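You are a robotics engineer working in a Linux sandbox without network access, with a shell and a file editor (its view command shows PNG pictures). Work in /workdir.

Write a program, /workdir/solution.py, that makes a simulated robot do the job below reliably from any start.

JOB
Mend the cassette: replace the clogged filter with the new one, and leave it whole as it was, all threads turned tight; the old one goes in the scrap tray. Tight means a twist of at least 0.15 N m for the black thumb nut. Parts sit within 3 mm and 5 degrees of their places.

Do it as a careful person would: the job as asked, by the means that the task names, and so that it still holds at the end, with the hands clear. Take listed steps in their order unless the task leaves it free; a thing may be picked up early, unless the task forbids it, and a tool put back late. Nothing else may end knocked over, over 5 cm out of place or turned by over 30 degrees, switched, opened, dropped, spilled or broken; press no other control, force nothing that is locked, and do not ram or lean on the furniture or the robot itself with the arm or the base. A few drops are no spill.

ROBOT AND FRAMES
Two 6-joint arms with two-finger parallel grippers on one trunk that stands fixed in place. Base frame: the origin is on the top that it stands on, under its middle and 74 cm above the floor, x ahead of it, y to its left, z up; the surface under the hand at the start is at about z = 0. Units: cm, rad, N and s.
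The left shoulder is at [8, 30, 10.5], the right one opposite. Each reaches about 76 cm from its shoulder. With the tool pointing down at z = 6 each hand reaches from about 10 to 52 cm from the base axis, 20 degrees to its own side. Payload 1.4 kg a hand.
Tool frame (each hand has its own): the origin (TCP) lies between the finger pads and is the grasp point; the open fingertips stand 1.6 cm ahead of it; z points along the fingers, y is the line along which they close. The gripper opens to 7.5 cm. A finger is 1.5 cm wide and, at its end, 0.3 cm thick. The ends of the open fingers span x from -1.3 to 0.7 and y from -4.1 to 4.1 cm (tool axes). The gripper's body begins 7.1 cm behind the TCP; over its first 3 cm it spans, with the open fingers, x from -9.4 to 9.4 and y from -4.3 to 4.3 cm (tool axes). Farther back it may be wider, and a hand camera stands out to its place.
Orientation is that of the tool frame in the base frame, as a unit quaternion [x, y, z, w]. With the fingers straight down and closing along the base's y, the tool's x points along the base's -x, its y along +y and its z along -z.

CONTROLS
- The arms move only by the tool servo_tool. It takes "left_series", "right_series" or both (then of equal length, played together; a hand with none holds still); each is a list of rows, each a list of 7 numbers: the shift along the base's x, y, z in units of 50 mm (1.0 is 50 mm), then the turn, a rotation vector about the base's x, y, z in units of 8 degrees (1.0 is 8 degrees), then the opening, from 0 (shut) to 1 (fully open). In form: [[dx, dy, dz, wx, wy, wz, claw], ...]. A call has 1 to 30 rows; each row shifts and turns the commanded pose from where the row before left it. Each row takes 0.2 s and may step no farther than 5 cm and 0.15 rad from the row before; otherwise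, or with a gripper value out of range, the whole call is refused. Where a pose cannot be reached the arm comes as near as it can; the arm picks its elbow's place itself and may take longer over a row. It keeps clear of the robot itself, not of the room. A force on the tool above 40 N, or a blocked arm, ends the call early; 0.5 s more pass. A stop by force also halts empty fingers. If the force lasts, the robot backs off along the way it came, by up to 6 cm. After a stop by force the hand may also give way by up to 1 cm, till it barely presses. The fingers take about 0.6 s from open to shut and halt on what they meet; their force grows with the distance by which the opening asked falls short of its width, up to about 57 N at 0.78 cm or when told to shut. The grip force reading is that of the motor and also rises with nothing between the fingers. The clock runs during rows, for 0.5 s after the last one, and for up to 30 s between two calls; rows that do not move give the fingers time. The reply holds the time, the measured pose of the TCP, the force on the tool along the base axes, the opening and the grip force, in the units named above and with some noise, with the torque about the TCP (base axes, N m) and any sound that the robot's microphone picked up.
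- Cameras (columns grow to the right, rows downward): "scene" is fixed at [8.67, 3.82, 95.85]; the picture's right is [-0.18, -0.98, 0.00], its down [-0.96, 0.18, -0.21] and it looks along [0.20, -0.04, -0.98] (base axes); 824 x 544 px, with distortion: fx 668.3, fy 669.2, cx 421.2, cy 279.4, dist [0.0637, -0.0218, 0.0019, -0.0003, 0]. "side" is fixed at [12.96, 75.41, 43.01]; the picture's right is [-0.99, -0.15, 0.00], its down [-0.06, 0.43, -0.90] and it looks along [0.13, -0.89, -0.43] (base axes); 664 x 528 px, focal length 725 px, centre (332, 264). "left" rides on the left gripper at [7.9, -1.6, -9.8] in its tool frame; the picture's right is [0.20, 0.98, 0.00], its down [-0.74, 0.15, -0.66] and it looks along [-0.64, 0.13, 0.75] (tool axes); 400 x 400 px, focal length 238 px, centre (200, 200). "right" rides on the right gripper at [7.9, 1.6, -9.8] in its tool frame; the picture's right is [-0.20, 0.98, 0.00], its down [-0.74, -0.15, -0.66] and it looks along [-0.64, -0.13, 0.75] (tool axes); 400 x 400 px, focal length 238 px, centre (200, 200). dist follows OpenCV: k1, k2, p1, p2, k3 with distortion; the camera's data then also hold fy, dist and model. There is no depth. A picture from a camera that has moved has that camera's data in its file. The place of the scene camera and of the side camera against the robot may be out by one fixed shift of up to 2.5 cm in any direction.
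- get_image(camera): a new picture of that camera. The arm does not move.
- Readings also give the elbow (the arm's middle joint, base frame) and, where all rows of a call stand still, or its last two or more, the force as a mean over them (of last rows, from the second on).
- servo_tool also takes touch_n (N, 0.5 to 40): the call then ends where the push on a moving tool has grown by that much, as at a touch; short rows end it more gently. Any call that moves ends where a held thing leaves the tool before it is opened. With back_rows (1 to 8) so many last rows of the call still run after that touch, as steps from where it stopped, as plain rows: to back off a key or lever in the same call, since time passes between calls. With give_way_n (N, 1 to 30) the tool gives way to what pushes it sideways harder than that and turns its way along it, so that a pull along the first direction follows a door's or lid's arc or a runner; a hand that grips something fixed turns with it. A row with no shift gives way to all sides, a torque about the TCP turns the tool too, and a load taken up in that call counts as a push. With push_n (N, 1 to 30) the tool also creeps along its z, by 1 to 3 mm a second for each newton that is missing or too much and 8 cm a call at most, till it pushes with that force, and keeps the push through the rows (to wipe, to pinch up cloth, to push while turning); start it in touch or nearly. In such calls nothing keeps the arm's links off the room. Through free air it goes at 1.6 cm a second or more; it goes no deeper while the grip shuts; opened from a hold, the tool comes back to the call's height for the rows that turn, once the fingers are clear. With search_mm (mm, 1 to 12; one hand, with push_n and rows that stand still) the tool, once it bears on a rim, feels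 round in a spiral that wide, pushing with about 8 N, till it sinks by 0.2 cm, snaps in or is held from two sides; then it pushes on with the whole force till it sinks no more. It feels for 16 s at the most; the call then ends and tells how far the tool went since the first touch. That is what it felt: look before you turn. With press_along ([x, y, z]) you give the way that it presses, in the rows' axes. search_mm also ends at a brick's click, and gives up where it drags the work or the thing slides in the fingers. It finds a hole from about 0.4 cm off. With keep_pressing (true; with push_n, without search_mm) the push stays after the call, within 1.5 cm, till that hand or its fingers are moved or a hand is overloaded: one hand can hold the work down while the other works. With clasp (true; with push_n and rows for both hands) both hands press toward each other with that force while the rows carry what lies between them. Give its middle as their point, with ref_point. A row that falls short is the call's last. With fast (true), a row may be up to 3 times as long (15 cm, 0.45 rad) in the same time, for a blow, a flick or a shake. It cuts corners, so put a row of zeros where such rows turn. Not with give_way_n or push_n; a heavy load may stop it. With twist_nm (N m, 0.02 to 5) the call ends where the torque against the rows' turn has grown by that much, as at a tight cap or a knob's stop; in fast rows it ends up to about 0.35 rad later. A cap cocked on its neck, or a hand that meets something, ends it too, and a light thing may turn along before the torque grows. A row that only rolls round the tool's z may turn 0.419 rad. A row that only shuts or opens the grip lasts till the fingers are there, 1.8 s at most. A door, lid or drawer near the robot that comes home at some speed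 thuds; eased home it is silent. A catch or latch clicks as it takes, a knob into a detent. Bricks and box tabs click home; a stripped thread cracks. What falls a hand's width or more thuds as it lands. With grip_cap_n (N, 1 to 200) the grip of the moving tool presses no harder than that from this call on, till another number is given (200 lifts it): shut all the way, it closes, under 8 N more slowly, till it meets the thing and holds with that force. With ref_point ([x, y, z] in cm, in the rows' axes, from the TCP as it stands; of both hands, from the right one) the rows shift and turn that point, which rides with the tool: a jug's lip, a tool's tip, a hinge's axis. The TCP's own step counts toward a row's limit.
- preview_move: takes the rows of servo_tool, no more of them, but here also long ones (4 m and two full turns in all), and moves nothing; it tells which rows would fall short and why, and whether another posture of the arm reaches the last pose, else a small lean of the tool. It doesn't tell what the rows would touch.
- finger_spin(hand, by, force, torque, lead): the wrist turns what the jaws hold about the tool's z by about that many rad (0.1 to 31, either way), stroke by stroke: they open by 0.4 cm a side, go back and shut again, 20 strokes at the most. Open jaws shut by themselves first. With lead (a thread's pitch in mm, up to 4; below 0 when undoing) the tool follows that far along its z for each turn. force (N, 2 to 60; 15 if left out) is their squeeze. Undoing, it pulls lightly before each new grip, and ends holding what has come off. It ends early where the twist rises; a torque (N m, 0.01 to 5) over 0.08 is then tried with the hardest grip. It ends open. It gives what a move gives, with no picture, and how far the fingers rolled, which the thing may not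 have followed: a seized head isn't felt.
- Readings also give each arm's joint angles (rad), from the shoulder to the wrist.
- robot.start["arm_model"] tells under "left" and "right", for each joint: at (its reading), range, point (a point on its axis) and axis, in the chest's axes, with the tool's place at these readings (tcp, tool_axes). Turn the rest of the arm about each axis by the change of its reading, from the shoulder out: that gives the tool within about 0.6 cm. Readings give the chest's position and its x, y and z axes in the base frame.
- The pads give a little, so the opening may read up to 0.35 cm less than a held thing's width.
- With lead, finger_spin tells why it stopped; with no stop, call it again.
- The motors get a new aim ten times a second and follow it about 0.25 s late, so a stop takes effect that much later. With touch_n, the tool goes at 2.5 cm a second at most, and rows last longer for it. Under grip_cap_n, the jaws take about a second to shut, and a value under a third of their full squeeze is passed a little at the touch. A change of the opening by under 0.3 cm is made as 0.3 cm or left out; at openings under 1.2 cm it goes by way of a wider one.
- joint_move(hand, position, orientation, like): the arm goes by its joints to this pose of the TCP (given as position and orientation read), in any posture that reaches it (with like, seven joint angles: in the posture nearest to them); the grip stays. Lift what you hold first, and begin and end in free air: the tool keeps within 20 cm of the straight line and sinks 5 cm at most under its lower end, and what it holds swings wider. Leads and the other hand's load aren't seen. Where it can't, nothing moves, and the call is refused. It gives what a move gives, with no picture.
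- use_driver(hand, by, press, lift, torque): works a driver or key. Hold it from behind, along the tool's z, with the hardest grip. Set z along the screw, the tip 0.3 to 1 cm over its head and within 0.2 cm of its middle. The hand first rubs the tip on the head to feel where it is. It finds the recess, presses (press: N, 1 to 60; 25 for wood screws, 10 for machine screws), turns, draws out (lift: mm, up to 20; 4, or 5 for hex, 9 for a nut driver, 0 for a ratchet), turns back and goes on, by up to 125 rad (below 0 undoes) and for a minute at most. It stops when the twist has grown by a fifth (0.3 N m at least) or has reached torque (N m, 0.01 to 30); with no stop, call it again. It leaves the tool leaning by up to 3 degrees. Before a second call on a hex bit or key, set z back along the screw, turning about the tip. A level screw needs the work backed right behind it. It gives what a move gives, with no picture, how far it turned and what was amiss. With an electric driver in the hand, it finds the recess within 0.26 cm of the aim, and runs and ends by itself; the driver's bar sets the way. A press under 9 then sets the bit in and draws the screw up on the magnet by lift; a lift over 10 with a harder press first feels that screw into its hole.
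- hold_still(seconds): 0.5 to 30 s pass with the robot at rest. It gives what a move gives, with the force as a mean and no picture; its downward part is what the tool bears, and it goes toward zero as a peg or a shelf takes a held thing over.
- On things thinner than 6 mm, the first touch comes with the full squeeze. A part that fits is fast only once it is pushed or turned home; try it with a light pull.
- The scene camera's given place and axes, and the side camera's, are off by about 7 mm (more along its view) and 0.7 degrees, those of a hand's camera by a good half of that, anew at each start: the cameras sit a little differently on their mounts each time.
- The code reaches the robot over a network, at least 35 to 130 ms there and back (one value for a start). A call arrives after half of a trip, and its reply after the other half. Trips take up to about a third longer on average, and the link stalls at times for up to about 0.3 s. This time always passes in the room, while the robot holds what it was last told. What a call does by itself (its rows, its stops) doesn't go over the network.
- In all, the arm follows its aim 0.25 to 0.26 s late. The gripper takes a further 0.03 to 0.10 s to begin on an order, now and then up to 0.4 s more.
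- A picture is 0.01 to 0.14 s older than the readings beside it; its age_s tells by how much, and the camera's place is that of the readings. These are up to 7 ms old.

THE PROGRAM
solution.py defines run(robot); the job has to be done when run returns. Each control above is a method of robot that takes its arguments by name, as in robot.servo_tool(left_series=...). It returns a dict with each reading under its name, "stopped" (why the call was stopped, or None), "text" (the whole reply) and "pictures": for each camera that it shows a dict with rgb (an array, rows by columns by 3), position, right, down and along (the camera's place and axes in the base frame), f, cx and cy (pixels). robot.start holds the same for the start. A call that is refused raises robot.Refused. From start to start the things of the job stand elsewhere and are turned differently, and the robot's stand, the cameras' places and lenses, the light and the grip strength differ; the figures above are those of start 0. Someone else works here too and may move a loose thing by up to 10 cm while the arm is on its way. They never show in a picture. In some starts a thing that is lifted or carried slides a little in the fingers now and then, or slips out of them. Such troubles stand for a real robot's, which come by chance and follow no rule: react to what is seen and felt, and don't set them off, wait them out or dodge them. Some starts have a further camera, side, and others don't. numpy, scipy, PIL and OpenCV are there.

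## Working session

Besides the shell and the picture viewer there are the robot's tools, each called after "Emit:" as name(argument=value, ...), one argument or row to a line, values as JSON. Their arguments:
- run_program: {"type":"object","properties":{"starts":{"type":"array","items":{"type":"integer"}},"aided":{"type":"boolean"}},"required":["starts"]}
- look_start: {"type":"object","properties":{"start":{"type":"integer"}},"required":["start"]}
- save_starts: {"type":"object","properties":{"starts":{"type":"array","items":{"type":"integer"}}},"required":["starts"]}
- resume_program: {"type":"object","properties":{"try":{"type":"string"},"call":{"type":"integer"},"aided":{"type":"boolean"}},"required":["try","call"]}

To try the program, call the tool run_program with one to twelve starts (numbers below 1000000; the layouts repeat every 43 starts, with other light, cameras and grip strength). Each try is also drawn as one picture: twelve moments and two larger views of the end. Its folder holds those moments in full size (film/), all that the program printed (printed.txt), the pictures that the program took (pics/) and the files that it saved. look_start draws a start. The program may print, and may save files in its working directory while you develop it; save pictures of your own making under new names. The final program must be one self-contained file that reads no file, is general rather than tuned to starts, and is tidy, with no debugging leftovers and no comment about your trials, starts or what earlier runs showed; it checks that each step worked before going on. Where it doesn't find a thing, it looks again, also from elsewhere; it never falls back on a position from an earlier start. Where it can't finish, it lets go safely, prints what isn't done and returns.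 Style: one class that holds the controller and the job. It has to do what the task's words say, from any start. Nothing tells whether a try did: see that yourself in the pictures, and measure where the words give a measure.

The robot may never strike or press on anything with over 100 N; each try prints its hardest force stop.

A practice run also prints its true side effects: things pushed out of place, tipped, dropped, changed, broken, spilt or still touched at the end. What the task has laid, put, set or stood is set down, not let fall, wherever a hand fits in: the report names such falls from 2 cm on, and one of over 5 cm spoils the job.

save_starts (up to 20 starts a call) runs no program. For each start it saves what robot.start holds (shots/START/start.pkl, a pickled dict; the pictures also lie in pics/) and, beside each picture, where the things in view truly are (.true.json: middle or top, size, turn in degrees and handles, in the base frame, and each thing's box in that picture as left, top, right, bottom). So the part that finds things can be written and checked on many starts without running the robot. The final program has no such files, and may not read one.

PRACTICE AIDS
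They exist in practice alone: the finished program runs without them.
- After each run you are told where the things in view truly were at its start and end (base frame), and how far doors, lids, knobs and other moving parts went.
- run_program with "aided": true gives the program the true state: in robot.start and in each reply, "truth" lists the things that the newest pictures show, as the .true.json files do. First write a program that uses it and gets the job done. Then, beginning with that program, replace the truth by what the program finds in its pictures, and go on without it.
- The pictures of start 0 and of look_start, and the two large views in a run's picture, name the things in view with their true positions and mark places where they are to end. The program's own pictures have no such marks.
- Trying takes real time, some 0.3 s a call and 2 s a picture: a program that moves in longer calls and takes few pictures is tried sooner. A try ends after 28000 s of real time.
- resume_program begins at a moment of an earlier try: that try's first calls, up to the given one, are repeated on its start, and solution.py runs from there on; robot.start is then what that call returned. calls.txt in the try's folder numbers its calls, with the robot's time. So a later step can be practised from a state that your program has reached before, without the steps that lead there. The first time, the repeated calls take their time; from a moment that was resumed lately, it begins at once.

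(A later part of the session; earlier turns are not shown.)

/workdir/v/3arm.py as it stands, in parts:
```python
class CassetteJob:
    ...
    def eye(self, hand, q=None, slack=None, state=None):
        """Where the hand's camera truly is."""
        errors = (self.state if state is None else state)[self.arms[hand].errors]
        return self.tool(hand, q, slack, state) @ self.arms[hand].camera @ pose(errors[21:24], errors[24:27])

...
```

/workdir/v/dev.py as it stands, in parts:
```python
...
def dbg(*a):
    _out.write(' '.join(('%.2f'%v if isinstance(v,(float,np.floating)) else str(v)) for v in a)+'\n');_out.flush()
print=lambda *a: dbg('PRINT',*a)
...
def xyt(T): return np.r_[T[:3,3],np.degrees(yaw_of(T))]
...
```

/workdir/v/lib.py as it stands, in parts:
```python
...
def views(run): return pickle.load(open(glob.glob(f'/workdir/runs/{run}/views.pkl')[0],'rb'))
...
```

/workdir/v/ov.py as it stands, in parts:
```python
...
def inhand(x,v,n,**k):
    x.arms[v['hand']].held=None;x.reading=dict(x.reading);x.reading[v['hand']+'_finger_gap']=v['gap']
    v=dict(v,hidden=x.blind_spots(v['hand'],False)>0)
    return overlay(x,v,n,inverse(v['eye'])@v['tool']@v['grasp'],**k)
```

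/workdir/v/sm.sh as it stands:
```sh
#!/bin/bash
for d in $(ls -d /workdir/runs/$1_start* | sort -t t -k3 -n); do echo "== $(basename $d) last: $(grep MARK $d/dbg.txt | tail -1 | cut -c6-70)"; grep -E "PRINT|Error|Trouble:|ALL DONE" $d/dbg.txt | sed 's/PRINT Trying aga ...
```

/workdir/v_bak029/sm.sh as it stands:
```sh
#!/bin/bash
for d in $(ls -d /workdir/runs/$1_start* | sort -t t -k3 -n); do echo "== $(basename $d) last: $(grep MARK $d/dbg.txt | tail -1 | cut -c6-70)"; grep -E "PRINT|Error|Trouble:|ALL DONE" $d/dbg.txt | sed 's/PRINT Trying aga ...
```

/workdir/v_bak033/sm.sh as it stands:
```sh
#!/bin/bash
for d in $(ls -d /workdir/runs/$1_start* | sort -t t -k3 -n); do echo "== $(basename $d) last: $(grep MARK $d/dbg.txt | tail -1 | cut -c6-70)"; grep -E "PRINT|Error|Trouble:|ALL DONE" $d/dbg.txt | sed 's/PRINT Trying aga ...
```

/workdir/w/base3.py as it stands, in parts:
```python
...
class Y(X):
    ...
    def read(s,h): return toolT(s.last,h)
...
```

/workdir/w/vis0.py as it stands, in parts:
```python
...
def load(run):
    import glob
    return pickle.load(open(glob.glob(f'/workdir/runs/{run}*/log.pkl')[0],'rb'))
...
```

```bash
cd /workdir/v; ./sm.sh 036 150 14; echo; for r in 18 15; do echo "=== $r"; sed -n '/MARK put in the grille/,$p' /workdir/runs/036_start$r/dbg.txt | cut -c1-170 | head -70; done
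```

```text
== 036_start1 last: take off the screen call 358 t 706.30 cpu 21.08 23:42:03
      1 the screen slipped out of the right hand.
      1 UnboundLocalError: cannot access local variable 'cut_short' where it is not associated with a value
== 036_start4 last: take off the left nut call 179 t 349.40 cpu 13.64 23:29:47
      1 PRINT DROP right nut [ 28.55 -12.29   6.76 -23.44]
      1 the right nut slipped out of the right hand.
      2 the right hand did not get its grip.
      1 the right nut was not where it had been.
      2 there is no room to put the right nut down.
      1 <run_path>.Trouble: there is no room to put the right nut down
== 036_start6 last: take off the screen call 344 t 651.80 cpu 23.05 23:40:57
      1 PRINT DROP screen [ 28.52   1.34   6.37 -82.28]
      1 the screen slipped out of the left hand.
      1 UnboundLocalError: cannot access local variable 'cut_short' where it is not associated with a value
== 036_start9 last: put the cassette back in its place call 907 t 1638.30 cpu 39.99 0
      1 PRINT DROP new filter [ 29.17  19.1    5.16 -22.91]
      1 the new filter slipped out of the left hand.
      1 PRINT DROP screen [ 38.45  25.95   7.1  -15.53]
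      1 the screen slipped out of the left hand.
      1 PRINT DROP grille [23.18 -1.06  6.84 -1.9 ]
      1 the grille slipped out of the right hand.
      1 ALL DONE
== 036_start10 last: put the cassette back in its place call 1108 t 2155.80 cpu 74.23 
      1 PRINT DROP left nut [30.05 20.49  6.97 -3.68]
      1 the left nut slipped out of the left hand.
      1 the right hand did not get its grip.
      1 the new filter did not go home.
      1 a place is out of the left hand's reach.
      2 the screen cannot be found.
      1 PRINT DROP screen [  34.99  -31.37    1.2  -177.48]
      1 the screen slipped out of the right hand.
      1 PRINT DROP grille [ 38.38  17.93   2.04 -81.23]
      1 the grille slipped out of the left hand.
      1 ALL DONE
== 036_start11 last: put the cassette back in its place call 680 t 1367.80 cpu 31.51 0
      1 PRINT DROP screen [ 36.04  -7.13   5.73 -76.75]
      1 the screen slipped out of the right hand.
      1 ALL DONE
== 036_start13 last: take off the screen call 337 t 654.10 cpu 18.57 23:41:01
      1 PRINT DROP grille [ 28.28   1.75   4.33 -82.56]
      1 the grille slipped out of the left hand.
      1 UnboundLocalError: cannot access local variable 'cut_short' where it is not associated with a value
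== 036_start14 last: put the clogged filter in the scrap tray call 401 t 819.80 cpu 31
      1 PRINT DROP grille [24.42  1.17  6.16 74.54]
      1 the grille slipped out of the left hand.
      1 the clogged filter was not where it had been.
      1 PRINT DROP clogged filter [ 31.38 -17.61   5.75  17.89]
      1 the clogged filter slipped out of the right hand.
      1 the new filter did not go home.
      1 a place is out of the left hand's reach.
      4 the new filter did not go home.
      1 <run_path>.Trouble: the new filter did not go home
== 036_start15 last: put in the grille call 524 t 1015.20 cpu 35.47 23:48:05
      1 PRINT DROP screen [ 27.88 -29.15   6.64  30.65]
      1 the screen slipped out of the right hand.
      1 PRINT DROP new filter [ 25.22   0.01   6.45 -78.35]
      1 the new filter slipped out of the left hand.
      1 the right hand did not get its grip.
      1 the screen was not where it had been.
      6 the left hand did not get its grip.
      1 <run_path>.Trouble: the left hand did not get its grip
== 036_start18 last: put in the grille call 530 t 1035.00 cpu 33.55 23:47:21
      1 PRINT DROP screen [22.9  -0.99  7.45 42.7 ]
      1 the screen slipped out of the left hand.
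      1 PRINT DROP clogged filter [  28.48  -20.32    6.56 -166.46]
      1 the clogged filter slipped out of the right hand.
      1 PRINT DROP grille [27.32 -0.42  6.92 13.18]
      1 the grille slipped out of the left hand.
      6 the left hand did not get its grip.
      1 <run_path>.Trouble: the left hand did not get its grip
== 036_start23 last: put the clogged filter in the scrap tray call 415 t 815.90 cpu 32
      1 PRINT DROP grille [ 17.06   9.     3.93 -88.96]
      1 the grille slipped out of the right hand.
      1 PRINT DROP screen [ 37.19 -15.97   6.99 -77.19]
      1 the screen slipped out of the right hand.
      6 the right hand did not arrive (it lags behind).
      1 <run_path>.Trouble: the right hand did not arrive (it lags behind)
== 036_start39 last: tighten the left nut call 620 t 1166.70 cpu 34.79 23:54:40
      1 PRINT DROP new filter [27.54 -2.12  7.08 -9.39]
      1 the new filter slipped out of the left hand.
      1 PRINT DROP grille [  34.96  -14.06    7.08 -100.4 ]
      1 the grille slipped out of the right hand.
      1 PRINT DROP right nut [ 26.28 -11.57   7.06 -39.54]
      1 the right nut slipped out of the right hand.
      5 the grille cannot be found.
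      1 <run_path>.Trouble: the grille cannot be found

=== 18
MARK put in the grille call 530 t 1035.00 cpu 33.55 23:47:21
screw_on left @ 530 1035.00
 start_nut left @ 530 1035.00
  take left nut .. .. @ 530 1035.00
      learn 100 shown 1.00 share 1.00 u 1 [-0.22 -0.06 -0.01 -0.    0.04 -0.  ]
   recognise view left nut -> 0.20
   grasp left [ 35.78  29.91   1.55 174.66] 2.60 20 @ 533 1040.50
    settle left [ 35.78  29.91   3.05 174.66] 0.20 -> 0.18
    descend left [ 35.78  29.91   1.85 174.66] 0.40 -> -0.06
    settle left [ 35.78  29.91   1.85 174.66] 0.15 -> 0.09
    descend left [ 35.78  29.91   1.3  174.66] -> 0.19
     grasp 101 [-0.02  0.05 -0.21 -0.06  0.01  0.  ]
  locate left grille 2 @ 543 1058.40
     grasp 102 [ 0.02  0.01 -0.04 -0.01  0.01  0.  ]
      learn 102 shown 0.99 share 1.00 u 1 [-0.13 -0.1   0.   -0.11 -0.1  -0.14]
   recognise view grille -> 0.19
     grasp 103 [-0.   -0.    0.01  0.02 -0.01  0.  ]
      learn 103 shown 0.96 share 1.00 u 7 [ 0.08  0.1  -0.04  0.01  0.01  0.06]
   recognise view grille -> 0.08
    grasp 104 [-0.01 -0.01  0.01  0.02  0.   -0.  ]
     learn 104 shown 0.59 share 1.00 u 1 [-0.01 -0.05 -0.04 -0.09  0.03 -0.03]
  recognise view grille -> 0.02
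  guide_home left [23.76  8.59  4.92 54.14] 0.68 @ 551 1079.90
     grasp 105 [ 0.01 -0.   -0.01  0.01 -0.01  0.  ]
   settle left [  23.8     8.57    7.74 -155.86] 0.08 -> 0.14
   descend left [  23.8     8.57    6.89 -155.86] -> 0.26
      grasp 106 [ 0.02  0.   -0.02  0.    0.01  0.  ]
   sunk left [  23.8     8.57    6.89 -155.86] 0.25 -> True
   descend left [  23.79    8.55    6.63 -155.86] -> 0.52
      grasp 107 [ 0.   -0.   -0.    0.01  0.01  0.  ]
   sunk left [  23.79    8.55    6.63 -155.86] 0.50 -> False
   stir left [  23.79    8.55    6.63 -155.86] 0.50 @ 563 1100.00
       grasp 108 [ 0.   -0.   -0.    0.01  0.01 -0.  ]
    sunk left [  23.79    8.55    6.63 -155.86] 0.50 -> False
       grasp 109 [ 0.01  0.   -0.01  0.01  0.    0.  ]
    sunk left [  23.79    8.55    6.63 -155.86] 0.50 -> False
       grasp 110 [-0. -0.  0.  0.  0.  0.]
    sunk left [  23.79    8.55    6.63 -155.86] 0.50 -> True
 clamp right @ 574 1128.90
     learn 111 shown 0.59 share 1.00 u 1 [-0.04  0.07 -0.05 -0.12 -0.04 -0.18]
  recognise view grille -> 0.12
  grasp right [ 31.41  -9.85   6.15 172.56] 0.60 10 @ 578 1138.00
   settle right [ 31.41  -9.85   7.65 172.56] 0.20 -> 0.09
   descend right [ 31.41  -9.85   6.15 172.56] 0.40 -> -0.03
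   settle right [ 31.41  -9.85   6.15 172.56] 0.15 -> 0.09
    learn 112 shown 0.56 share 1.00 u 1 [ 0.09 -0.07  0.01 -0.06 -0.05  0.28]
 recognise view grille -> 0.14
 grasp left [  23.79    8.56    6.75 -155.86] 2.60 30 @ 587 1156.20
  settle left [  23.79    8.56    8.25 -155.86] 0.20 -> 0.07
  descend left [  23.79    8.56    6.75 -155.86] 0.40 -> 0.02
  settle left [  23.79    8.56    6.75 -155.86] 0.15 -> 0.10
PRINT Trying again: the left hand did not get its grip.
screw_on left @ 603 1183.90
 clamp right @ 603 1183.90
     learn 113 shown 0.58 share 1.00 u 1 [-0.05  0.17 -0.    0.07  0.09 -0.2 ]
  recognise view grille -> 0.19
  grasp right [ 31.52  -9.84   6.15 172.45] 0.60 10 @ 607 1190.60
   settle right [ 31.52  -9.84   7.65 172.45] 0.20 -> 0.12
   descend right [ 31.52  -9.84   6.15 172.45] 0.40 -> 0.09
   settle right [ 31.52  -9.84   6.15 172.45] 0.15 -> 0.09
    learn 114 shown 0.60 share 1.00 u 1 [ 0.02 -0.11 -0.04 -0.04  0.03  0.26]
 recognise view grille -> 0.13
 grasp left [  23.82    8.6     6.75 -155.75] 2.60 30 @ 616 1209.40
  settle left [  23.82    8.6     8.25 -155.75] 0.20 -> 0.08
  descend left [  23.82    8.6     6.75 -155.75] 0.40 -> 0.00
  settle left [  23.82    8.6     6.75 -155.75] 0.15 -> 0.06
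PRINT Trying again: the left hand did not get its grip.
screw_on left @ 630 1232.80
 clamp right @ 630 1232.80
     learn 115 shown 0.59 share 1.00 u 2 [-0.07  0.09 -0.05 -0.02 -0.04 -0.2 ]
=== 15
MARK put in the grille call 524 t 1015.20 cpu 35.47 23:48:05
screw_on left @ 524 1015.20
 start_nut left @ 524 1015.20
  take left nut .. .. @ 524 1015.20
      learn 100 shown 1.00 share 1.00 u 0 [-0.17  0.13 -0.    0.01  0.   -0.01]
   recognise view left nut -> 0.19
   grasp left [ 18.01  -7.05   1.55 109.15] 2.60 20 @ 527 1018.70
    settle left [ 18.01  -7.05   3.05 109.15] 0.20 -> 0.18
    descend left [ 18.01  -7.05   1.85 109.15] 0.40 -> -0.01
    settle left [ 18.01  -7.05   1.85 109.15] 0.15 -> 0.13
    descend left [ 18.01  -7.05   1.3  109.15] -> 0.27
     grasp 101 [ 0.02 -0.01  0.09  0.04 -0.01 -0.  ]
  locate left grille 2 @ 538 1038.80
     grasp 102 [ 0.01 -0.   -0.01  0.03 -0.01 -0.  ]
      learn 102 shown 0.98 share 1.00 u 0 [-0.03 -0.07 -0.02 -0.04  0.05  0.01]
   recognise view grille -> 0.07
     grasp 103 [-0.   -0.01 -0.01  0.03 -0.01 -0.  ]
      learn 103 shown 0.97 share 1.00 u 4 [-0.05  0.09  0.02 -0.09 -0.07  0.15]
   recognise view grille -> 0.08
    grasp 104 [ 0.04  0.04 -0.43 -0.06 -0.01 -0.  ]
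     learn 104 shown 0.52 share 0.99 u 3 [ 0.04  0.1   0.01 -0.01 -0.01 -0.03]
  recognise view grille -> 0.05
  guide_home left [ 22.91   5.3    4.92 108.87] 0.68 @ 545 1053.30
     grasp 105 [-0.01  0.   -0.01 -0.03 -0.01 -0.  ]
   settle left [  22.95    5.25    7.86 -161.13] 0.08 -> 0.06
   descend left [  22.95    5.25    7.01 -161.13] -> 0.15
      grasp 106 [ 0.    0.    0.   -0.02 -0.   -0.  ]
   sunk left [  22.95    5.25    7.01 -161.13] 0.25 -> True
   descend left [  22.95    5.25    6.73 -161.13] -> 0.39
      grasp 107 [-0.    0.    0.   -0.02  0.   -0.  ]
   sunk left [  22.95    5.25    6.73 -161.13] 0.50 -> True
 clamp right @ 558 1074.50
     learn 108 shown 0.57 share 1.00 u 0 [ 0.13  0.01  0.    0.    0.01 -0.21]
  recognise view grille -> 0.15
  grasp right [ 29.57 -13.69   6.15 168.85] 0.60 10 @ 562 1083.50
   settle right [ 29.57 -13.69   7.65 168.85] 0.20 -> 0.09
   descend right [ 29.57 -13.69   6.15 168.85] 0.40 -> -0.08
   settle right [ 29.57 -13.69   6.15 168.85] 0.15 -> 0.14
    learn 109 shown 0.52 share 1.00 u 1 [ 0.09 -0.04 -0.05 -0.    0.01 -0.23]
 recognise view grille -> 0.12
 grasp left [  23.02    5.11    6.75 -161.15] 2.60 30 @ 571 1102.70
  settle left [  23.02    5.11    8.25 -161.15] 0.20 -> 0.16
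  descend left [  23.02    5.11    6.75 -161.15] 0.40 -> 0.08
  settle left [  23.02    5.11    6.75 -161.15] 0.15 -> 0.04
PRINT Trying again: the left hand did not get its grip.
screw_on left @ 586 1128.50
 clamp right @ 586 1128.50
     learn 110 shown 0.56 share 1.00 u 0 [-0.05 -0.07  0.01 -0.05  0.05  0.05]
  recognise view grille -> 0.08
  grasp right [ 29.48 -13.77   6.15 168.82] 0.60 10 @ 590 1135.40
   settle right [ 29.48 -13.77   7.65 168.82] 0.20 -> 0.04
   descend right [ 29.48 -13.77   6.15 168.82] 0.40 -> -0.02
   settle right [ 29.48 -13.77   6.15 168.82] 0.15 -> 0.08
    learn 111 shown 0.55 share 0.99 u 2 [ 0.02  0.12 -0.06 -0.04  0.04  0.12]
 recognise view grille -> 0.11
 grasp left [  23.03    5.13    6.75 -161.11] 2.60 30 @ 599 1154.10
  settle left [  23.03    5.13    8.25 -161.11] 0.20 -> 0.08
  descend left [  23.03    5.13    6.75 -161.11] 0.40 -> -0.05
  settle left [  23.03    5.13    6.75 -161.11] 0.15 -> 0.05
PRINT Trying again: the left hand did not get its grip.
screw_on left @ 613 1177.40
 clamp right @ 613 1177.40
     learn 112 shown 0.57 share 1.00 u 2 [ 0.   -0.11 -0.05 -0.1  -0.05 -0.  ]
  recognise view grille -> 0.09
  grasp right [ 29.51 -13.79   6.15 168.74] 0.60 10 @ 617 1184.50
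   settle right [ 29.51 -13.79   7.65 168.74] 0.20 -> 0.12
   descend right [ 29.51 -13.79   6.15 168.74] 0.40 -> -0.01
   settle right [ 29.51 -13.79   6.15 168.74] 0.15 -> 0.06
    learn 113 shown 0.55 share 1.00 u 0 [-0.02  0.05  0.02 -0.03 -0.01 -0.01]
 recognise view grille -> 0.05
```

```bash
cd /workdir/v; cat lib.py ov.py t17.py t29.py t31.py | head -150
```

```text
import pickle,time,sys,glob,os
sys.path.append('/workdir/w')
from mont import mont
exec(''.join(open('/workdir/v/'+f).read() for f in sorted(os.listdir('/workdir/v')) if f[0].isdigit() and f.endswith('.py')))
np.set_printoptions(precision=2,suppress=True,linewidth=200)
class Fake:
    class Refused(Exception): pass
def job(s):
    r=Fake();r.start=pickle.load(open(f'/workdir/shots/{s}/start.pkl','rb'));return CassetteJob(r)
def views(run): return pickle.load(open(glob.glob(f'/workdir/runs/{run}/views.pkl')[0],'rb'))
D6=np.array([1,1,1,57.3,57.3,57.3])
def xyt(T): return np.r_[T[:3,3],np.degrees(yaw_of(T))]
def at(run,name):
    M=pickle.load(open(f'/workdir/runs/{run}/marks.pkl','rb'));d=M[[k for k in M if name in k][0]]
    x=job(int(run.split('start')[1])%43);x.__dict__.update(d['job'])
    for n,t in x.things.items(): t.shape=SHAPES[n]
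    return x
def mapimg(x,k=3):
    im=np.dstack([np.where(x.votes>0,200,np.where(x.votes<0,60,120))]*3).astype(np.uint8)
    im[x.footprints(x.boxes())>0]=(0,0,255)
    return cv2.resize(np.ascontiguousarray(im.transpose(1,0,2)[::-1,::-1])[20:,30:-30],None,fx=k,fy=k,interpolation=0)
from t12 import *
def overlay(x,v,n,T=None,spread=None,crop=None,k=2):
    w=V2(v);g=x.things[n];x.state=v['state'].copy();g.level=v['levels'][n]
    if T is None: T=inverse(v['eye'])@x.place_of(g)
    f=x.fit(w,g,T,np.diag([.15,.15,.05,.005,.005,.01])**2 if spread is None else spread)
    im=cv2.resize(w.rgb[...,::-1],None,fx=k,fy=k,interpolation=cv2.INTER_CUBIC)
    pts=project(w.picture,apply(f.pose,outline(g.shape.edges,inverse(f.pose)[:3,3])[0]))*k+(k-1)/2
    for p,sh,m in zip(pts,f.shown,f.matched): cv2.circle(im,tuple(np.rint(p).astype(int)),2 if sh else 1,(255,200,0) if not sh else (0,255,0) if m else (0,0,255),-1)
    print(n,'shown %.2f share %.2f'%(f.shown.mean(),f.share),f.change*[1,1,1,57,57,57])
    return im[:290*k] if crop is None else im[crop[1]*k:crop[3]*k,crop[0]*k:crop[2]*k]
def inhand(x,v,n,**k):
    x.arms[v['hand']].held=None;x.reading=dict(x.reading);x.reading[v['hand']+'_finger_gap']=v['gap']
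    v=dict(v,hidden=x.blind_spots(v['hand'],False)>0)
    return overlay(x,v,n,inverse(v['eye'])@v['tool']@v['grasp'],**k)
from ov import *
ims=[]
for run,i in [a.split(':')[:2] for a in sys.argv[2:]]:
    x=job(int(run.split('start')[1])%43);V=views(run);v=V[int(i)]
    for h in HANDS: x.arms[h].camera=np.eye(4) if 0 else x.arms[h].camera
    ims.append(cv2.resize(overlay(x,v,sys.argv[1]),None,fx=.6,fy=.6,interpolation=cv2.INTER_AREA))
while len(ims)%3: ims.append(0*ims[0])
cv2.imwrite('/workdir/v/a.png',np.vstack([np.hstack(ims[i:i+3]) for i in range(0,len(ims),3)]))
from lib import *
run=sys.argv[1];V=views(run)
ims=[]
for i in map(int,sys.argv[2:]):
    v=V[i];T=v['truth'];f=T['cassette frame'];c=np.array(f['centre'][:2]);a=np.radians(f['yaw']);st=[c+s*10*np.array([np.cos(a),np.sin(a)]) for s in (1,-1)]
    print(i,v['hand'],v['held'],'frame',f['centre'],f['yaw'],[(n['centre'],n['tilt'],min((np.array(n['centre'][:2])-s for s in st),key=np.linalg.norm)) for n in T['nuts']],'est',(v['tool']@v['grasp'])[:3,3] if v['held'] else '')
    ims.append(cv2.resize(v['picture']['rgb'][110:290,110:290,::-1],None,fx=2,fy=2,interpolation=cv2.INTER_CUBIC))
while len(ims)%4: ims.append(0*ims[0])
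cv2.imwrite('a.png',np.vstack([np.hstack(ims[i:i+4]) for i in range(0,len(ims),4)]))
from lib import *
import re
rows=[]
for d in sorted(glob.glob('/workdir/runs/03[23]_start*')):
    run=os.path.basename(d);L=open(d+'/dbg.txt').read().split('\n');V=views(run)
    M=pickle.load(open(d+'/marks.pkl','rb'))
    if not any('grille' in k and 'put in' in k for k in M): continue
    x=at(run,'put in the grille');doubt=x.doubt.copy()
    for k,l in enumerate(L):
        if 'guide_home' in l and ' 4.92' in l:
            i=int(L[k+1].split()[1]);v=V[i];x.state=v['state'].copy();x.doubt=doubt.copy();g=x.stack[-1];h=v['hand']
            sl=np.r_[g.slot];x.doubt[sl,:]=x.doubt[:,sl]=0;x.doubt[sl,sl]=np.array([.15,.15,.01])**2
            view=SimpleNamespace(hand=h,picture=v['picture'],rgb=v['picture']['rgb'],q=v['q'],slack=v['slack'],hidden=v['hidden'])
            gs,sp_,spr=x.expect(view,g);f=x.fit(view,g,gs,spr);x.learn(f,gs,sp_,spr)
            T=v['truth'];fr=T['cassette frame'];c=np.array(fr['centre'][:2]);an=np.radians(fr['yaw']);st=[c+s*10*np.array([np.cos(an),np.sin(an)]) for s in (1,-1)]
            n=max(T['nuts'],key=lambda n:n['centre'][2]);t=np.r_[min((np.array(n['centre'][:2])-s for s in st),key=np.linalg.norm),n['centre'][2]-.7]
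            tool=x.tool(h,v['q'],v['slack']);eye=x.eye(h,v['q'],v['slack']);R=tool[:3,:3]
            x.reading=dict(x.reading);x.reading[h+'_finger_gap']=v['gap'];view.hidden=x.blind_spots(h,False)>0
            out=[]
            nut=x.things[h+' nut']
            for sz in (None,.3):
                P=tool@v['grasp']
                if sz: 
                    ff=x.fit(view,nut,inverse(eye)@P,np.diag([.3,.3,sz,.005,.005,.001])**2);P=eye@ff.pose
                out.append((P[:3,3]-np.r_[x.stud(h),0]-t)@R)
            # grille free fit
            view.hidden=v['hidden'];f2=x.fit(view,g,inverse(eye)@x.place_of(g),np.diag([.3,.3,.3,.02,.02,.02])**2)
            rows.append(np.r_[out[0],out[1]])
            print(run[9:],h[0],'grasp',v['grasp'][:3,3],'err(tool axes)',out[0],'free z',out[1],'%.2f %.2f'%(ff.shown.mean(),ff.share),'gr',f2.change*D6)
print(np.mean(rows,0),np.std(rows,0))
```

```bash
cd /workdir/v; python3 t29.py 036_start18 105 106 107 108 109 110 112 113; cp a.png b.png; python3 t29.py 036_start15 101 103 104 105 106 107 109 111; python3 -c "
import cv2,numpy as np
cv2.imwrite('/workdir/v/a.png',np.vstack([cv2.imread('/workdir/v/b.png'),cv2.imread('/workdir/v/a.png')]))"
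```

```text
105 left left nut frame [27.5, -1.1, 2.8] -69.0 [([23.8, 8.3, 7.7], 1, array([-0.12,  0.06])), ([29.1, -33.5, 0.7], 0, array([ -1.98, -23.06]))] est [23.85  8.7   6.81]
106 left left nut frame [27.5, -1.1, 2.8] -69.0 [([23.6, 8.1, 6.3], 1, array([-0.32, -0.14])), ([29.1, -33.5, 0.7], 0, array([ -1.98, -23.06]))] est [23.76  8.49  5.34]
107 left left nut frame [27.5, -1.1, 2.8] -69.0 [([23.6, 8.0, 6.3], 1, array([-0.32, -0.24])), ([29.1, -33.5, 0.7], 0, array([ -1.98, -23.06]))] est [23.76  8.44  5.33]
108 left left nut frame [27.5, -1.1, 2.8] -69.0 [([23.6, 8.0, 6.3], 1, array([-0.32, -0.24])), ([29.1, -33.5, 0.7], 0, array([ -1.98, -23.06]))] est [23.79  8.4   5.33]
109 left left nut frame [27.5, -1.1, 2.8] -69.0 [([23.6, 7.9, 6.3], 1, array([-0.32, -0.34])), ([29.1, -33.5, 0.7], 0, array([ -1.98, -23.06]))] est [23.79  8.33  5.32]
110 left left nut frame [27.5, -1.1, 2.8] -69.0 [([23.6, 7.9, 6.3], 1, array([-0.32, -0.34])), ([29.1, -33.5, 0.7], 0, array([ -1.98, -23.06]))] est [23.78  8.33  5.3 ]
112 left None frame [27.5, -1.1, 2.8] -69.0 [([27.1, 12.4, 0.7], 180, array([3.18, 4.16])), ([29.1, -33.5, 0.7], 0, array([ -1.98, -23.06]))] est 
113 right None frame [27.5, -1.1, 2.8] -69.0 [([27.1, 12.4, 0.7], 180, array([3.18, 4.16])), ([29.1, -33.5, 0.7], 0, array([ -1.98, -23.06]))] est 
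101 left left nut frame [26.1, -3.9, 2.8] -71.0 [([17.9, -7.0, 7.5], 0, array([-11.46,   6.36])), ([37.8, -18.9, 0.7], 0, array([ 8.44, -5.54]))] est [18.   -7.12  6.98]
103 left left nut frame [26.1, -3.9, 2.8] -71.0 [([30.4, -8.1, 8.1], 1, array([1.04, 5.26])), ([37.8, -18.9, 0.7], 0, array([ 8.44, -5.54]))] est [30.55 -8.21  7.52]
104 left left nut frame [26.1, -3.9, 2.8] -71.0 [([22.5, 5.4, 7.9], 0, array([-0.34, -0.16])), ([37.8, -18.9, 0.7], 0, array([ 8.44, -5.54]))] est [22.78  5.37  6.88]
105 left left nut frame [26.1, -3.9, 2.8] -71.0 [([22.5, 5.4, 7.9], 0, array([-0.34, -0.16])), ([37.8, -18.9, 0.7], 0, array([ 8.44, -5.54]))] est [22.79  5.34  6.79]
106 left left nut frame [26.1, -3.9, 2.8] -71.0 [([22.7, 5.3, 6.3], 1, array([-0.14, -0.26])), ([37.8, -18.9, 0.7], 0, array([ 8.44, -5.54]))] est [22.94  5.21  5.26]
107 left left nut frame [26.1, -3.9, 2.8] -71.0 [([22.7, 5.2, 6.3], 1, array([-0.14, -0.36])), ([37.8, -18.9, 0.7], 0, array([ 8.44, -5.54]))] est [22.94  5.19  5.21]
109 left None frame [26.1, -4.1, 2.8] -72.0 [([19.2, 8.5, 0.7], 0, array([-3.81,  3.09])), ([37.8, -18.9, 0.7], 0, array([ 8.61, -5.29]))] est 
111 left None frame [26.1, -4.1, 2.8] -72.0 [([19.2, 8.5, 0.7], 0, array([-3.81,  3.09])), ([37.8, -18.9, 0.7], 0, array([ 8.61, -5.29]))] est 
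```

View /workdir/v/a.png

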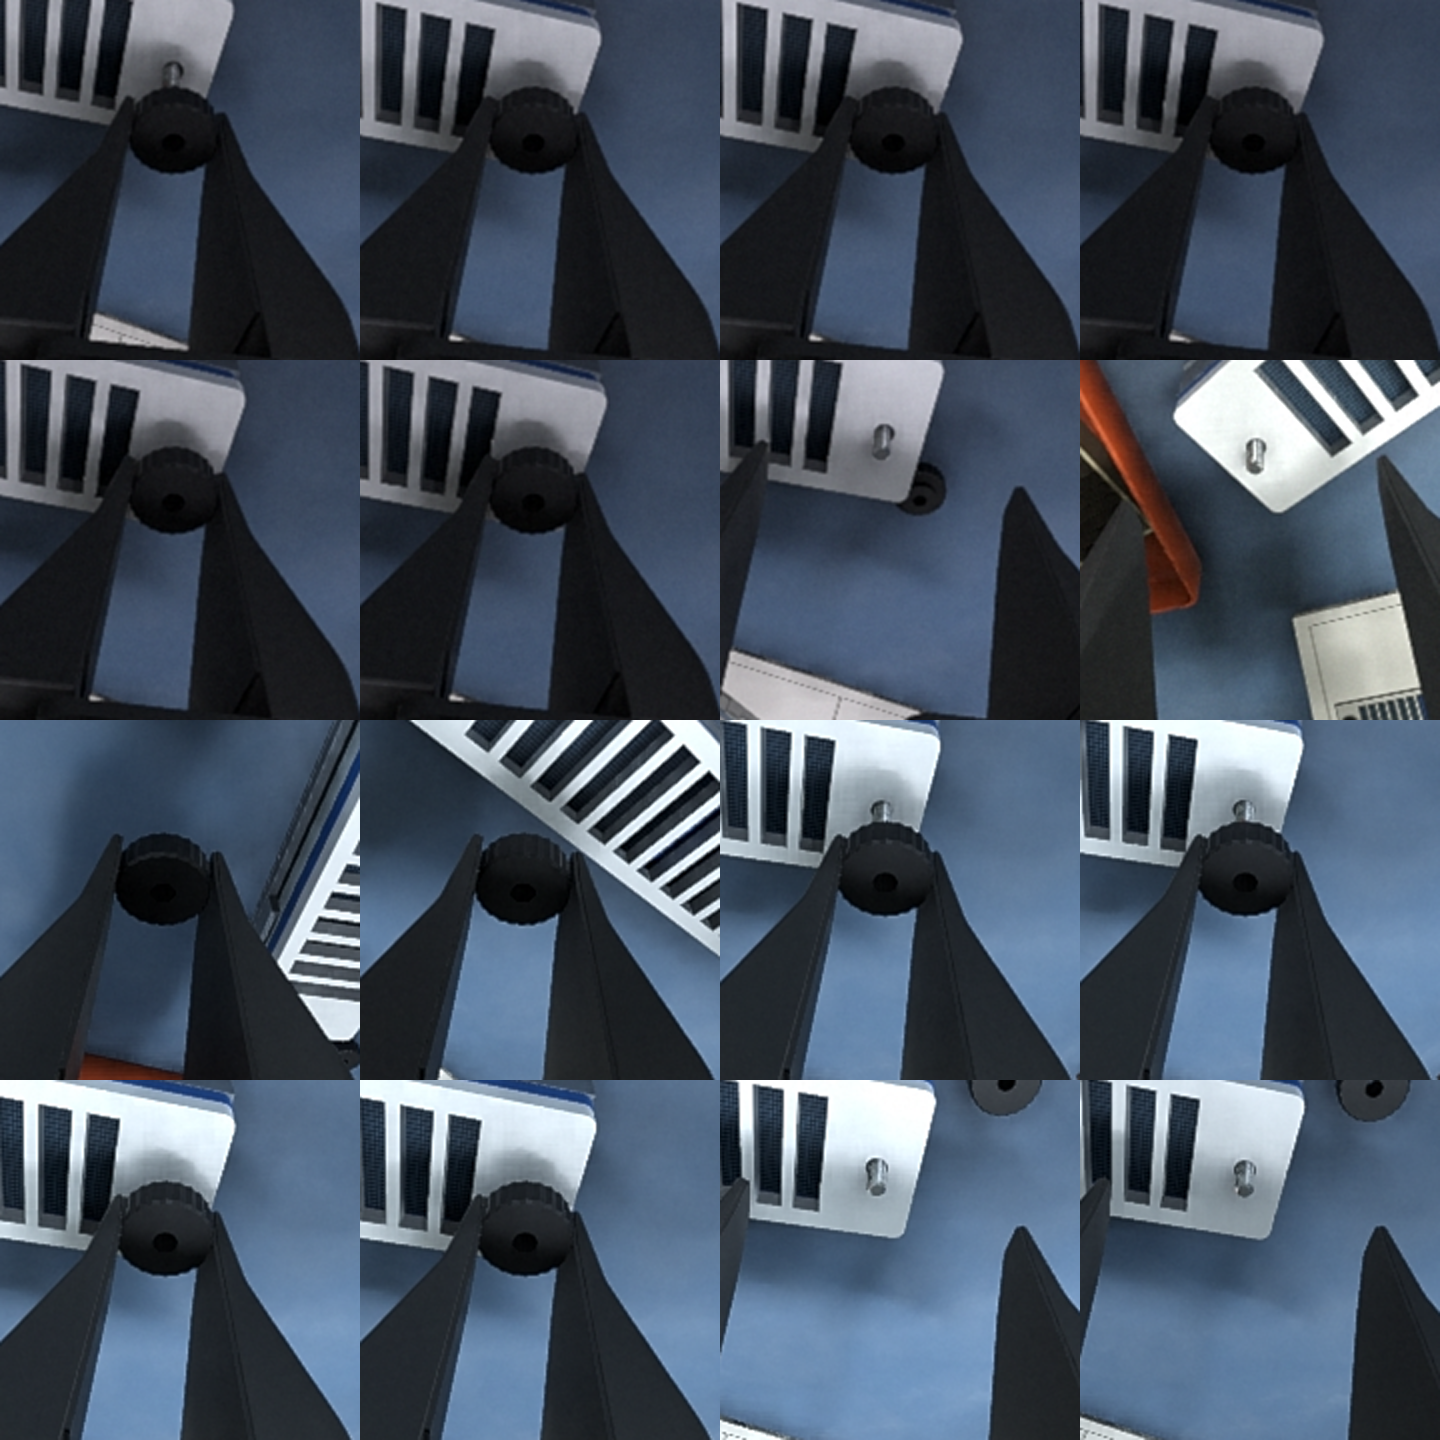

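```bash
cd /workdir/v; sed -n '/MARK put the clogged/,$p' /workdir/runs/036_start14/dbg.txt | cut -c1-150 | head -75
```

```text
MARK put the clogged filter in the scrap tray call 401 t 819.80 cpu 31.21 23:43:40
build_in new filter @ 401 819.80
 take new filter .. @ 401 819.80
     learn 77 shown 0.86 share 1.00 u 28 [-0.07  0.71  0.1   0.03 -0.14 -5.38]
  recognise view new filter -> 1.18
     learn 78 shown 0.86 share 1.00 u 3 [-0.02  0.05  0.04  0.   -0.05  0.  ]
  recognise view new filter -> 0.03
  grasp left [  33.81   21.71    2.   -172.03] 5 20 @ 407 828.70
   settle left [  33.81   21.71    3.5  -172.03] 0.20 -> 0.20
   descend left [  33.81   21.71    2.   -172.03] 0.40 -> 0.01
   settle left [  33.81   21.71    2.   -172.03] 0.15 -> 0.06
    grasp 79 [-0.05  0.01 -0.11  0.03  0.58 -0.11]
 locate left frame 2 @ 416 843.80
    grasp 80 [-2.09 -0.01  0.02 -0.25 -0.05  0.04]
     learn 80 shown 0.71 share 0.95 u 23 [ 0.01  0.02 -0.24  0.1  -0.1   0.52]
  recognise view frame -> 0.12
 guide_home left [ 24.3    6.81   1.1  -96.29] 1.60 @ 418 846.80
    grasp 81 [ 0.17 -0.01 -0.33  0.1  -8.53  0.02]
  settle left [24.05  4.54  5.16 83.76] 0.08 -> 0.36
  descend left [24.05  4.54  4.31 83.76] -> 0.99
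     grasp 82 [ -0.05   0.    -0.7    0.35 -16.97   0.25]
  sunk left [24.05  4.54  4.31 83.76] 0.25 -> False
  stir left [24.05  4.54  4.31 83.76] 0.25 @ 429 869.90
      grasp 83 [ 0.67  0.01  0.24 -0.02 -0.57 -0.08]
   sunk left [24.05  4.54  4.31 83.76] 0.25 -> False
      grasp 84 [ 0.08  0.01  0.23  0.31  0.07 -0.16]
   sunk left [24.05  4.54  4.31 83.76] 0.25 -> False
      grasp 85 [-0.52  0.01  0.2   0.08  0.33  0.01]
   sunk left [24.05  4.54  4.31 83.76] 0.25 -> False
PRINT Trying again: the new filter did not go home.
build_in new filter @ 438 895.30
 take new filter .. @ 438 895.30
 locate left frame 2 @ 438 895.30
    grasp 86 [ 0.5   0.01  0.11  0.08  1.3  -0.33]
     learn 86 shown 0.63 share 0.95 u 6 [ 0.43  0.79 -0.05 -0.12  0.03  1.58]
  recognise view frame -> 1.11
 guide_home left [23.57  7.31  1.1  85.25] 1.60 @ 442 901.10
   !! 445 907.60 {'left hand out of reach, approached as far as the arm can': 'row 14 (row 14: joint 6 at its end (1 is at the shoulder); short by 0.2
    grasp 87 [ 0.47  0.01  0.31 -0.    8.65 -0.26]
PRINT Trying again: a place is out of the left hand's reach.
build_in new filter @ 447 909.60
 take new filter .. @ 447 909.60
 locate left frame 2 @ 447 909.60
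    grasp 88 [ 0.63 -0.    0.01 -0.25  0.16  0.07]
     learn 88 shown 0.60 share 0.98 u 0 [ 0.   -0.01 -0.03 -0.23  0.12 -0.02]
  recognise view frame -> 4.86
    grasp 89 [ 1.53 -0.   -0.01 -0.12  0.1  -0.02]
     learn 89 shown 0.68 share 0.95 u 3 [-0.05  0.04  0.01  0.1   0.09 -0.12]
  recognise view frame -> 0.05
 guide_home left [ 23.87  10.47   1.1  -83.31] 1.60 @ 451 915.20
    grasp 90 [-0.62  0.01 -0.01 -0.    0.09  0.13]
  settle left [23.88 10.36  4.28 96.89] 0.08 -> 0.05
  descend left [23.88 10.36  3.43 96.89] -> 0.07
     grasp 91 [ 0.01 -0.    0.01 -0.16  0.08  0.04]
  sunk left [23.88 10.36  3.43 96.89] 0.25 -> True
  descend left [23.88 10.37  2.23 96.89] -> 0.67
     grasp 92 [ 0.   -0.   -0.    0.   -0.09 -0.02]
  sunk left [23.88 10.37  2.23 96.89] 0.50 -> False
  stir left [23.88 10.37  2.23 96.89] 0.50 @ 465 941.50
      grasp 93 [ 0.01 -0.   -0.    0.01  0.01 -0.  ]
   sunk left [23.88 10.37  2.23 96.89] 0.50 -> False
      grasp 94 [-0.   -0.    0.   -0.03  0.01 -0.01]
   sunk left [23.88 10.37  2.23 96.89] 0.50 -> False
      grasp 95 [ 0.01  0.   -0.    0.01  0.02  0.02]
   sunk left [23.88 10.37  2.23 96.89] 0.50 -> False
PRINT Trying again: the new filter did not go home.
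build_in new filter @ 474 967.00
 take new filter .. @ 474 967.00
 locate left frame 2 @ 474 967.00
    grasp 96 [-0.08 -0.01  0.02 -0.05 -0.25 -0.11]
     learn 96 shown 0.70 share 0.98 u 0 [ 0.11 -0.05 -0.02 -0.07 -0.03  0.07]
  recognise view frame -> 0.04
 guide_home left [ 23.88  10.5    1.1  -83.25] 1.60 @ 476 970.40
    grasp 97 [ 0.05  0.   -0.02  0.23  0.16  0.05]
  settle left [23.89 10.4   4.29 96.98] 0.08 -> 0.04
```

```bash
cd /workdir/v; cat > t40.py <<'E'
import glob,re,numpy as np,pickle
for d in sorted(glob.glob('/workdir/runs/03[2-6]_start*')):
    L=open(d+'/dbg.txt').read().split('\n');V=None;last=-9
    for l in L:
        m=re.match(r'\s+grasp (\d+) \[(.*)\]',l)
        if m:
            a=np.array(m.group(2).split(),float);i=int(m.group(1))
            if np.abs(a[:3]).max()>.25 or abs(a[4])>2.5:
                V=V or pickle.load(open(d+'/views.pkl','rb'))
                if i<len(V): print(d[14:],i,V[i]['held'],'first' if V[i-1]['held']!=V[i]['held'] else '',a)
E
python3 t40.py | grep -v first | head -70
```

```text
036_start10 75 new filter  [ 2.2   0.01  0.02  0.4   0.24 -0.16]
036_start10 76 new filter  [-1.96  0.01  0.03  0.02  0.35 -0.1 ]
036_start10 79 new filter  [-0.08  0.01 -0.01  0.14  3.43  0.01]
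036_start10 81 new filter  [-0.37 -0.03 -0.09 -0.16  4.64  0.31]
036_start10 85 new filter  [ 1.53  0.01  0.03  0.23  0.31 -0.11]
036_start10 86 new filter  [-1.3   0.03  0.06  0.34  0.36 -0.14]
036_start10 87 new filter  [ 1.3  -0.02 -0.04 -0.07 -0.62  0.17]
036_start10 88 new filter  [ 0.59  0.    0.   -0.1  -0.36  0.09]
036_start10 89 new filter  [-1.99 -0.    0.02  0.05  0.18 -0.01]
036_start11 56 clogged filter  [-0.68 -0.01  0.02  0.05  0.16  0.07]
036_start11 62 new filter  [ 1.32 -0.01  0.05 -0.07 -0.43 -0.17]
036_start14 62 screen  [-0.04 -0.    0.6  -0.25  4.99 -0.05]
036_start14 70 clogged filter  [ 0.67  0.04 -0.18  0.03  1.82  0.55]
036_start14 80 new filter  [-2.09 -0.01  0.02 -0.25 -0.05  0.04]
036_start14 81 new filter  [ 0.17 -0.01 -0.33  0.1  -8.53  0.02]
036_start14 82 new filter  [ -0.05   0.    -0.7    0.35 -16.97   0.25]
036_start14 83 new filter  [ 0.67  0.01  0.24 -0.02 -0.57 -0.08]
036_start14 85 new filter  [-0.52  0.01  0.2   0.08  0.33  0.01]
036_start14 86 new filter  [ 0.5   0.01  0.11  0.08  1.3  -0.33]
036_start14 87 new filter  [ 0.47  0.01  0.31 -0.    8.65 -0.26]
036_start14 88 new filter  [ 0.63 -0.    0.01 -0.25  0.16  0.07]
036_start14 89 new filter  [ 1.53 -0.   -0.01 -0.12  0.1  -0.02]
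036_start14 90 new filter  [-0.62  0.01 -0.01 -0.    0.09  0.13]
036_start14 105 new filter  [ 0.95  0.01 -0.01  0.03 -0.09  0.04]
036_start14 107 new filter  [-0.89 -0.   -0.01 -0.25  0.15  0.01]
036_start14 111 new filter  [ 0.98  0.01 -0.01  0.01  0.14  0.12]
036_start14 112 new filter  [-0.92  0.01  0.    0.11  1.82  0.07]
036_start14 121 new filter  [-1.4   0.01 -0.02  0.29  0.08  0.04]
036_start14 122 new filter  [ 1.48  0.    0.    0.08 -1.58  0.07]
036_start14 123 new filter  [ 0.95  0.    0.01  0.38 -1.36 -0.1 ]
036_start15 63 clogged filter  [ 0.81  0.01 -0.03 -0.03  0.17  0.09]
036_start15 93 grille  [ 1.3  -0.    0.    0.13  0.02 -0.01]
036_start15 94 grille  [-1.3   0.01 -0.01 -0.1  -0.01  0.02]
036_start15 104 left nut  [ 0.04  0.04 -0.43 -0.06 -0.01 -0.  ]
036_start18 62 clogged filter  [-0.74  0.07 -0.21  0.44 -1.97 -0.6 ]
036_start23 74 clogged filter  [ 0.84  0.01 -0.07  0.14 -0.79 -0.16]
036_start39 63 new filter  [-0.56 -0.01  0.04  0.06 -0.42 -0.12]
036_start9 86 grille  [ 0.01  0.   -0.4   0.22 -0.41  0.02]
036_start9 93 grille  [-0.06 -0.   -0.52 -0.06  4.15 -0.04]
```

```bash
cd /workdir/v; diff <(cat ../v_bak033/4see.py) 4see.py; ls -d ../runs/03* | tr '\n' ' '; grep -c "  grasp [0-9]" ../runs/033_start*/dbg.txt | head -3; cat t12.py | head -20
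```

```text
37c37
<         spread = np.diag([.8, .08, .3, .015, .1, .015] if length > 5 else [.3, .03, .03, .005, .005, .001]) ** 2
---
>         spread = np.diag([.8, .08, .3, .015, .1, .015] if length > 5 else [.3, .03, .12, .005, .005, .001]) ** 2
42,43c42
<         view.load_seen = fit.share > .7
<         if view.load_seen:
---
>         if fit.share > .7:
80a80
>         """Fits a thing to a view. The share of a fit tells how many of the edges in view were found."""
82,83c82,87
<         return fit_edges(shade(view.rgb, shape), view.picture, view.hidden, lambda eye: outline(shape.edges, eye),
<                          guess, spread, (*wide, 6, 4, 3, 2, 1.5, 1.5), shape.contrast, start)
---
>         scene = shade(view.rgb, shape), view.picture, view.hidden, shape.contrast
>         fit = fit_edges(*scene, lambda eye: outline(shape.edges, eye), guess, spread, (*wide, 6, 4, 3, 2, 1.5, 1.5), start)
>         if thing.name == "grille":
>             surplus = fit_edges(*scene, lambda eye: outline(NO_SLOT, eye), fit.pose, 1e-9 * np.eye(6), (1.5,))
>             fit.share -= .2 * (surplus.matched.reshape(2, -1).sum(1).max() > 3)
>         return fit
../runs/030_start0 ../runs/031_start0 ../runs/032_start12 ../runs/032_start2 ../runs/032_start26 ../runs/032_start7 ../runs/033_start16 ../runs/033_start18 ../runs/033_start19 ../runs/033_start23 ../runs/033_start27 ../runs/033_start3 ../runs/033_start33 ../runs/033_start37 ../runs/033_start39 ../runs/033_start5 ../runs/033_start7 ../runs/033_start8 ../runs/034_start18 ../runs/035_start7 ../runs/036_start1 ../runs/036_start10 ../runs/036_start11 ../runs/036_start13 ../runs/036_start14 ../runs/036_start15 ../runs/036_start18 ../runs/036_start23 ../runs/036_start39 ../runs/036_start4 ../runs/036_start6 ../runs/036_start9 ../runs/033_start16/dbg.txt:43
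../runs/033_start18/dbg.txt:49
../runs/033_start19/dbg.txt:41
from lib import *
from lay import truth
def V2(v): return SimpleNamespace(hand=v['hand'],picture=v['picture'],rgb=v['picture']['rgb'],hidden=v['hidden'],q=v['q'],slack=v['slack'])
def tp(s,n):
    t=truth(s)[{'tray':'scrap tray'}.get(n,n)];return flat(*t['centre'][:2],np.radians(t['yaw']+(90 if 'tray' in n else 0)))
if __name__=='__main__':
  for s in map(int,sys.argv[2:]):
    x=job(s);V=views(f'{sys.argv[1]}_start{s}');x.things['grille'].level=3.5
    for n in('grille','new filter','tray'):
        g=x.things[n];T=tp(s,n);out=[];t0=time.time()
        for i,v in enumerate(V):
            if v.get('tag')!='survey': continue
            w=V2(v);eye=x.eye(w.hand,w.q,w.slack);mid=eye[:2,3]+eye[:2,2]*17
            best=None
            for c in x.candidates(w,g,mid,18,np.arange(0,np.pi,.07),.25,3):
                x.suppose(g,c,1,.07);guess,slope,spread=x.expect(w,g)
                f=x.fit(w,g,guess,spread,(6,4,3,2,1.5,1.5))
                if best is None or f.matched.sum()>best[0].matched.sum(): best=f,c
            f,c=best;P=eye@f.pose
            out.append((f.matched.mean(),i,f.share,f.surprise,np.linalg.norm(c[:2,3]-T[:2,3]),np.degrees(wrap(yaw_of(c)-yaw_of(T),np.pi))))
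```

```bash
cd /workdir/v; cat > t41.py <<'E'
from ov import *
ims=[]
for run,i in [a.split(':')[:2] for a in sys.argv[1:]]:
    x=job(int(run.split('start')[1])%43);V=views(run);v=V[int(i)]
    t=v['truth'].get(v['held']);print(run,i,t and (t['centre'],t['yaw'],t['tilt']),xyt(v['tool']@v['grasp']),v['grasp'][:3,3])
    ims.append(cv2.resize(inhand(x,v,v['held'],spread=1e-8*np.eye(6),crop=(0,0,400,400)),None,fx=.6,fy=.6,interpolation=cv2.INTER_AREA))
while len(ims)%3: ims.append(0*ims[0])
cv2.imwrite('/workdir/v/a.png',np.vstack([np.hstack(ims[i:i+3]) for i in range(0,len(ims),3)]))
E
python3 t41.py 036_start14:79 036_start14:80 036_start14:81 036_start10:74 036_start10:75 036_start10:76
```

```text
036_start14 79 ([34.4, 21.4, 7.3], 7.0, 0) [33.91 21.66  6.51  7.8 ] [0.05 0.01 2.11]
new filter shown 0.51 share 0.90 [ 0. -0.  0.  0. -0.  0.]
036_start14 80 ([24.9, 6.7, 7.6], -7.0, 0) [22.47  7.2   6.71 -6.36] [2.13 0.01 2.07]
new filter shown 0.46 share 0.93 [-0.  0. -0. -0. -0. -0.]
036_start14 81 ([24.5, 4.7, 5.2], -96.0, 8) [ 24.43   6.9    4.21 -95.7 ] [ 1.97 -0.    2.4 ]
new filter shown 0.46 share 0.90 [-0. -0. -0.  0.  0.  0.]
036_start10 74 ([18.3, 7.2, 7.3], -98.0, 0) [17.86  7.3   6.56 82.41] [-0.09 -0.02  2.  ]
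new filter shown 0.57 share 0.96 [ 0.  0.  0. -0.  0.  0.]
036_start10 75 ([28.7, 1.2, 7.6], -5.0, 0) [ 26.05   1.58   6.89 175.64] [ 2.1  -0.03  1.98]
new filter shown 0.48 share 0.88 [-0. -0.  0.  0.  0.  0.]
036_start10 76 ([32.7, 6.3, 7.4], -64.0, 0) [ 32.11   6.84   6.78 116.11] [ 0.14 -0.05  1.95]
new filter shown 0.53 share 0.96 [-0.  0.  0.  0.  0. -0.]
```

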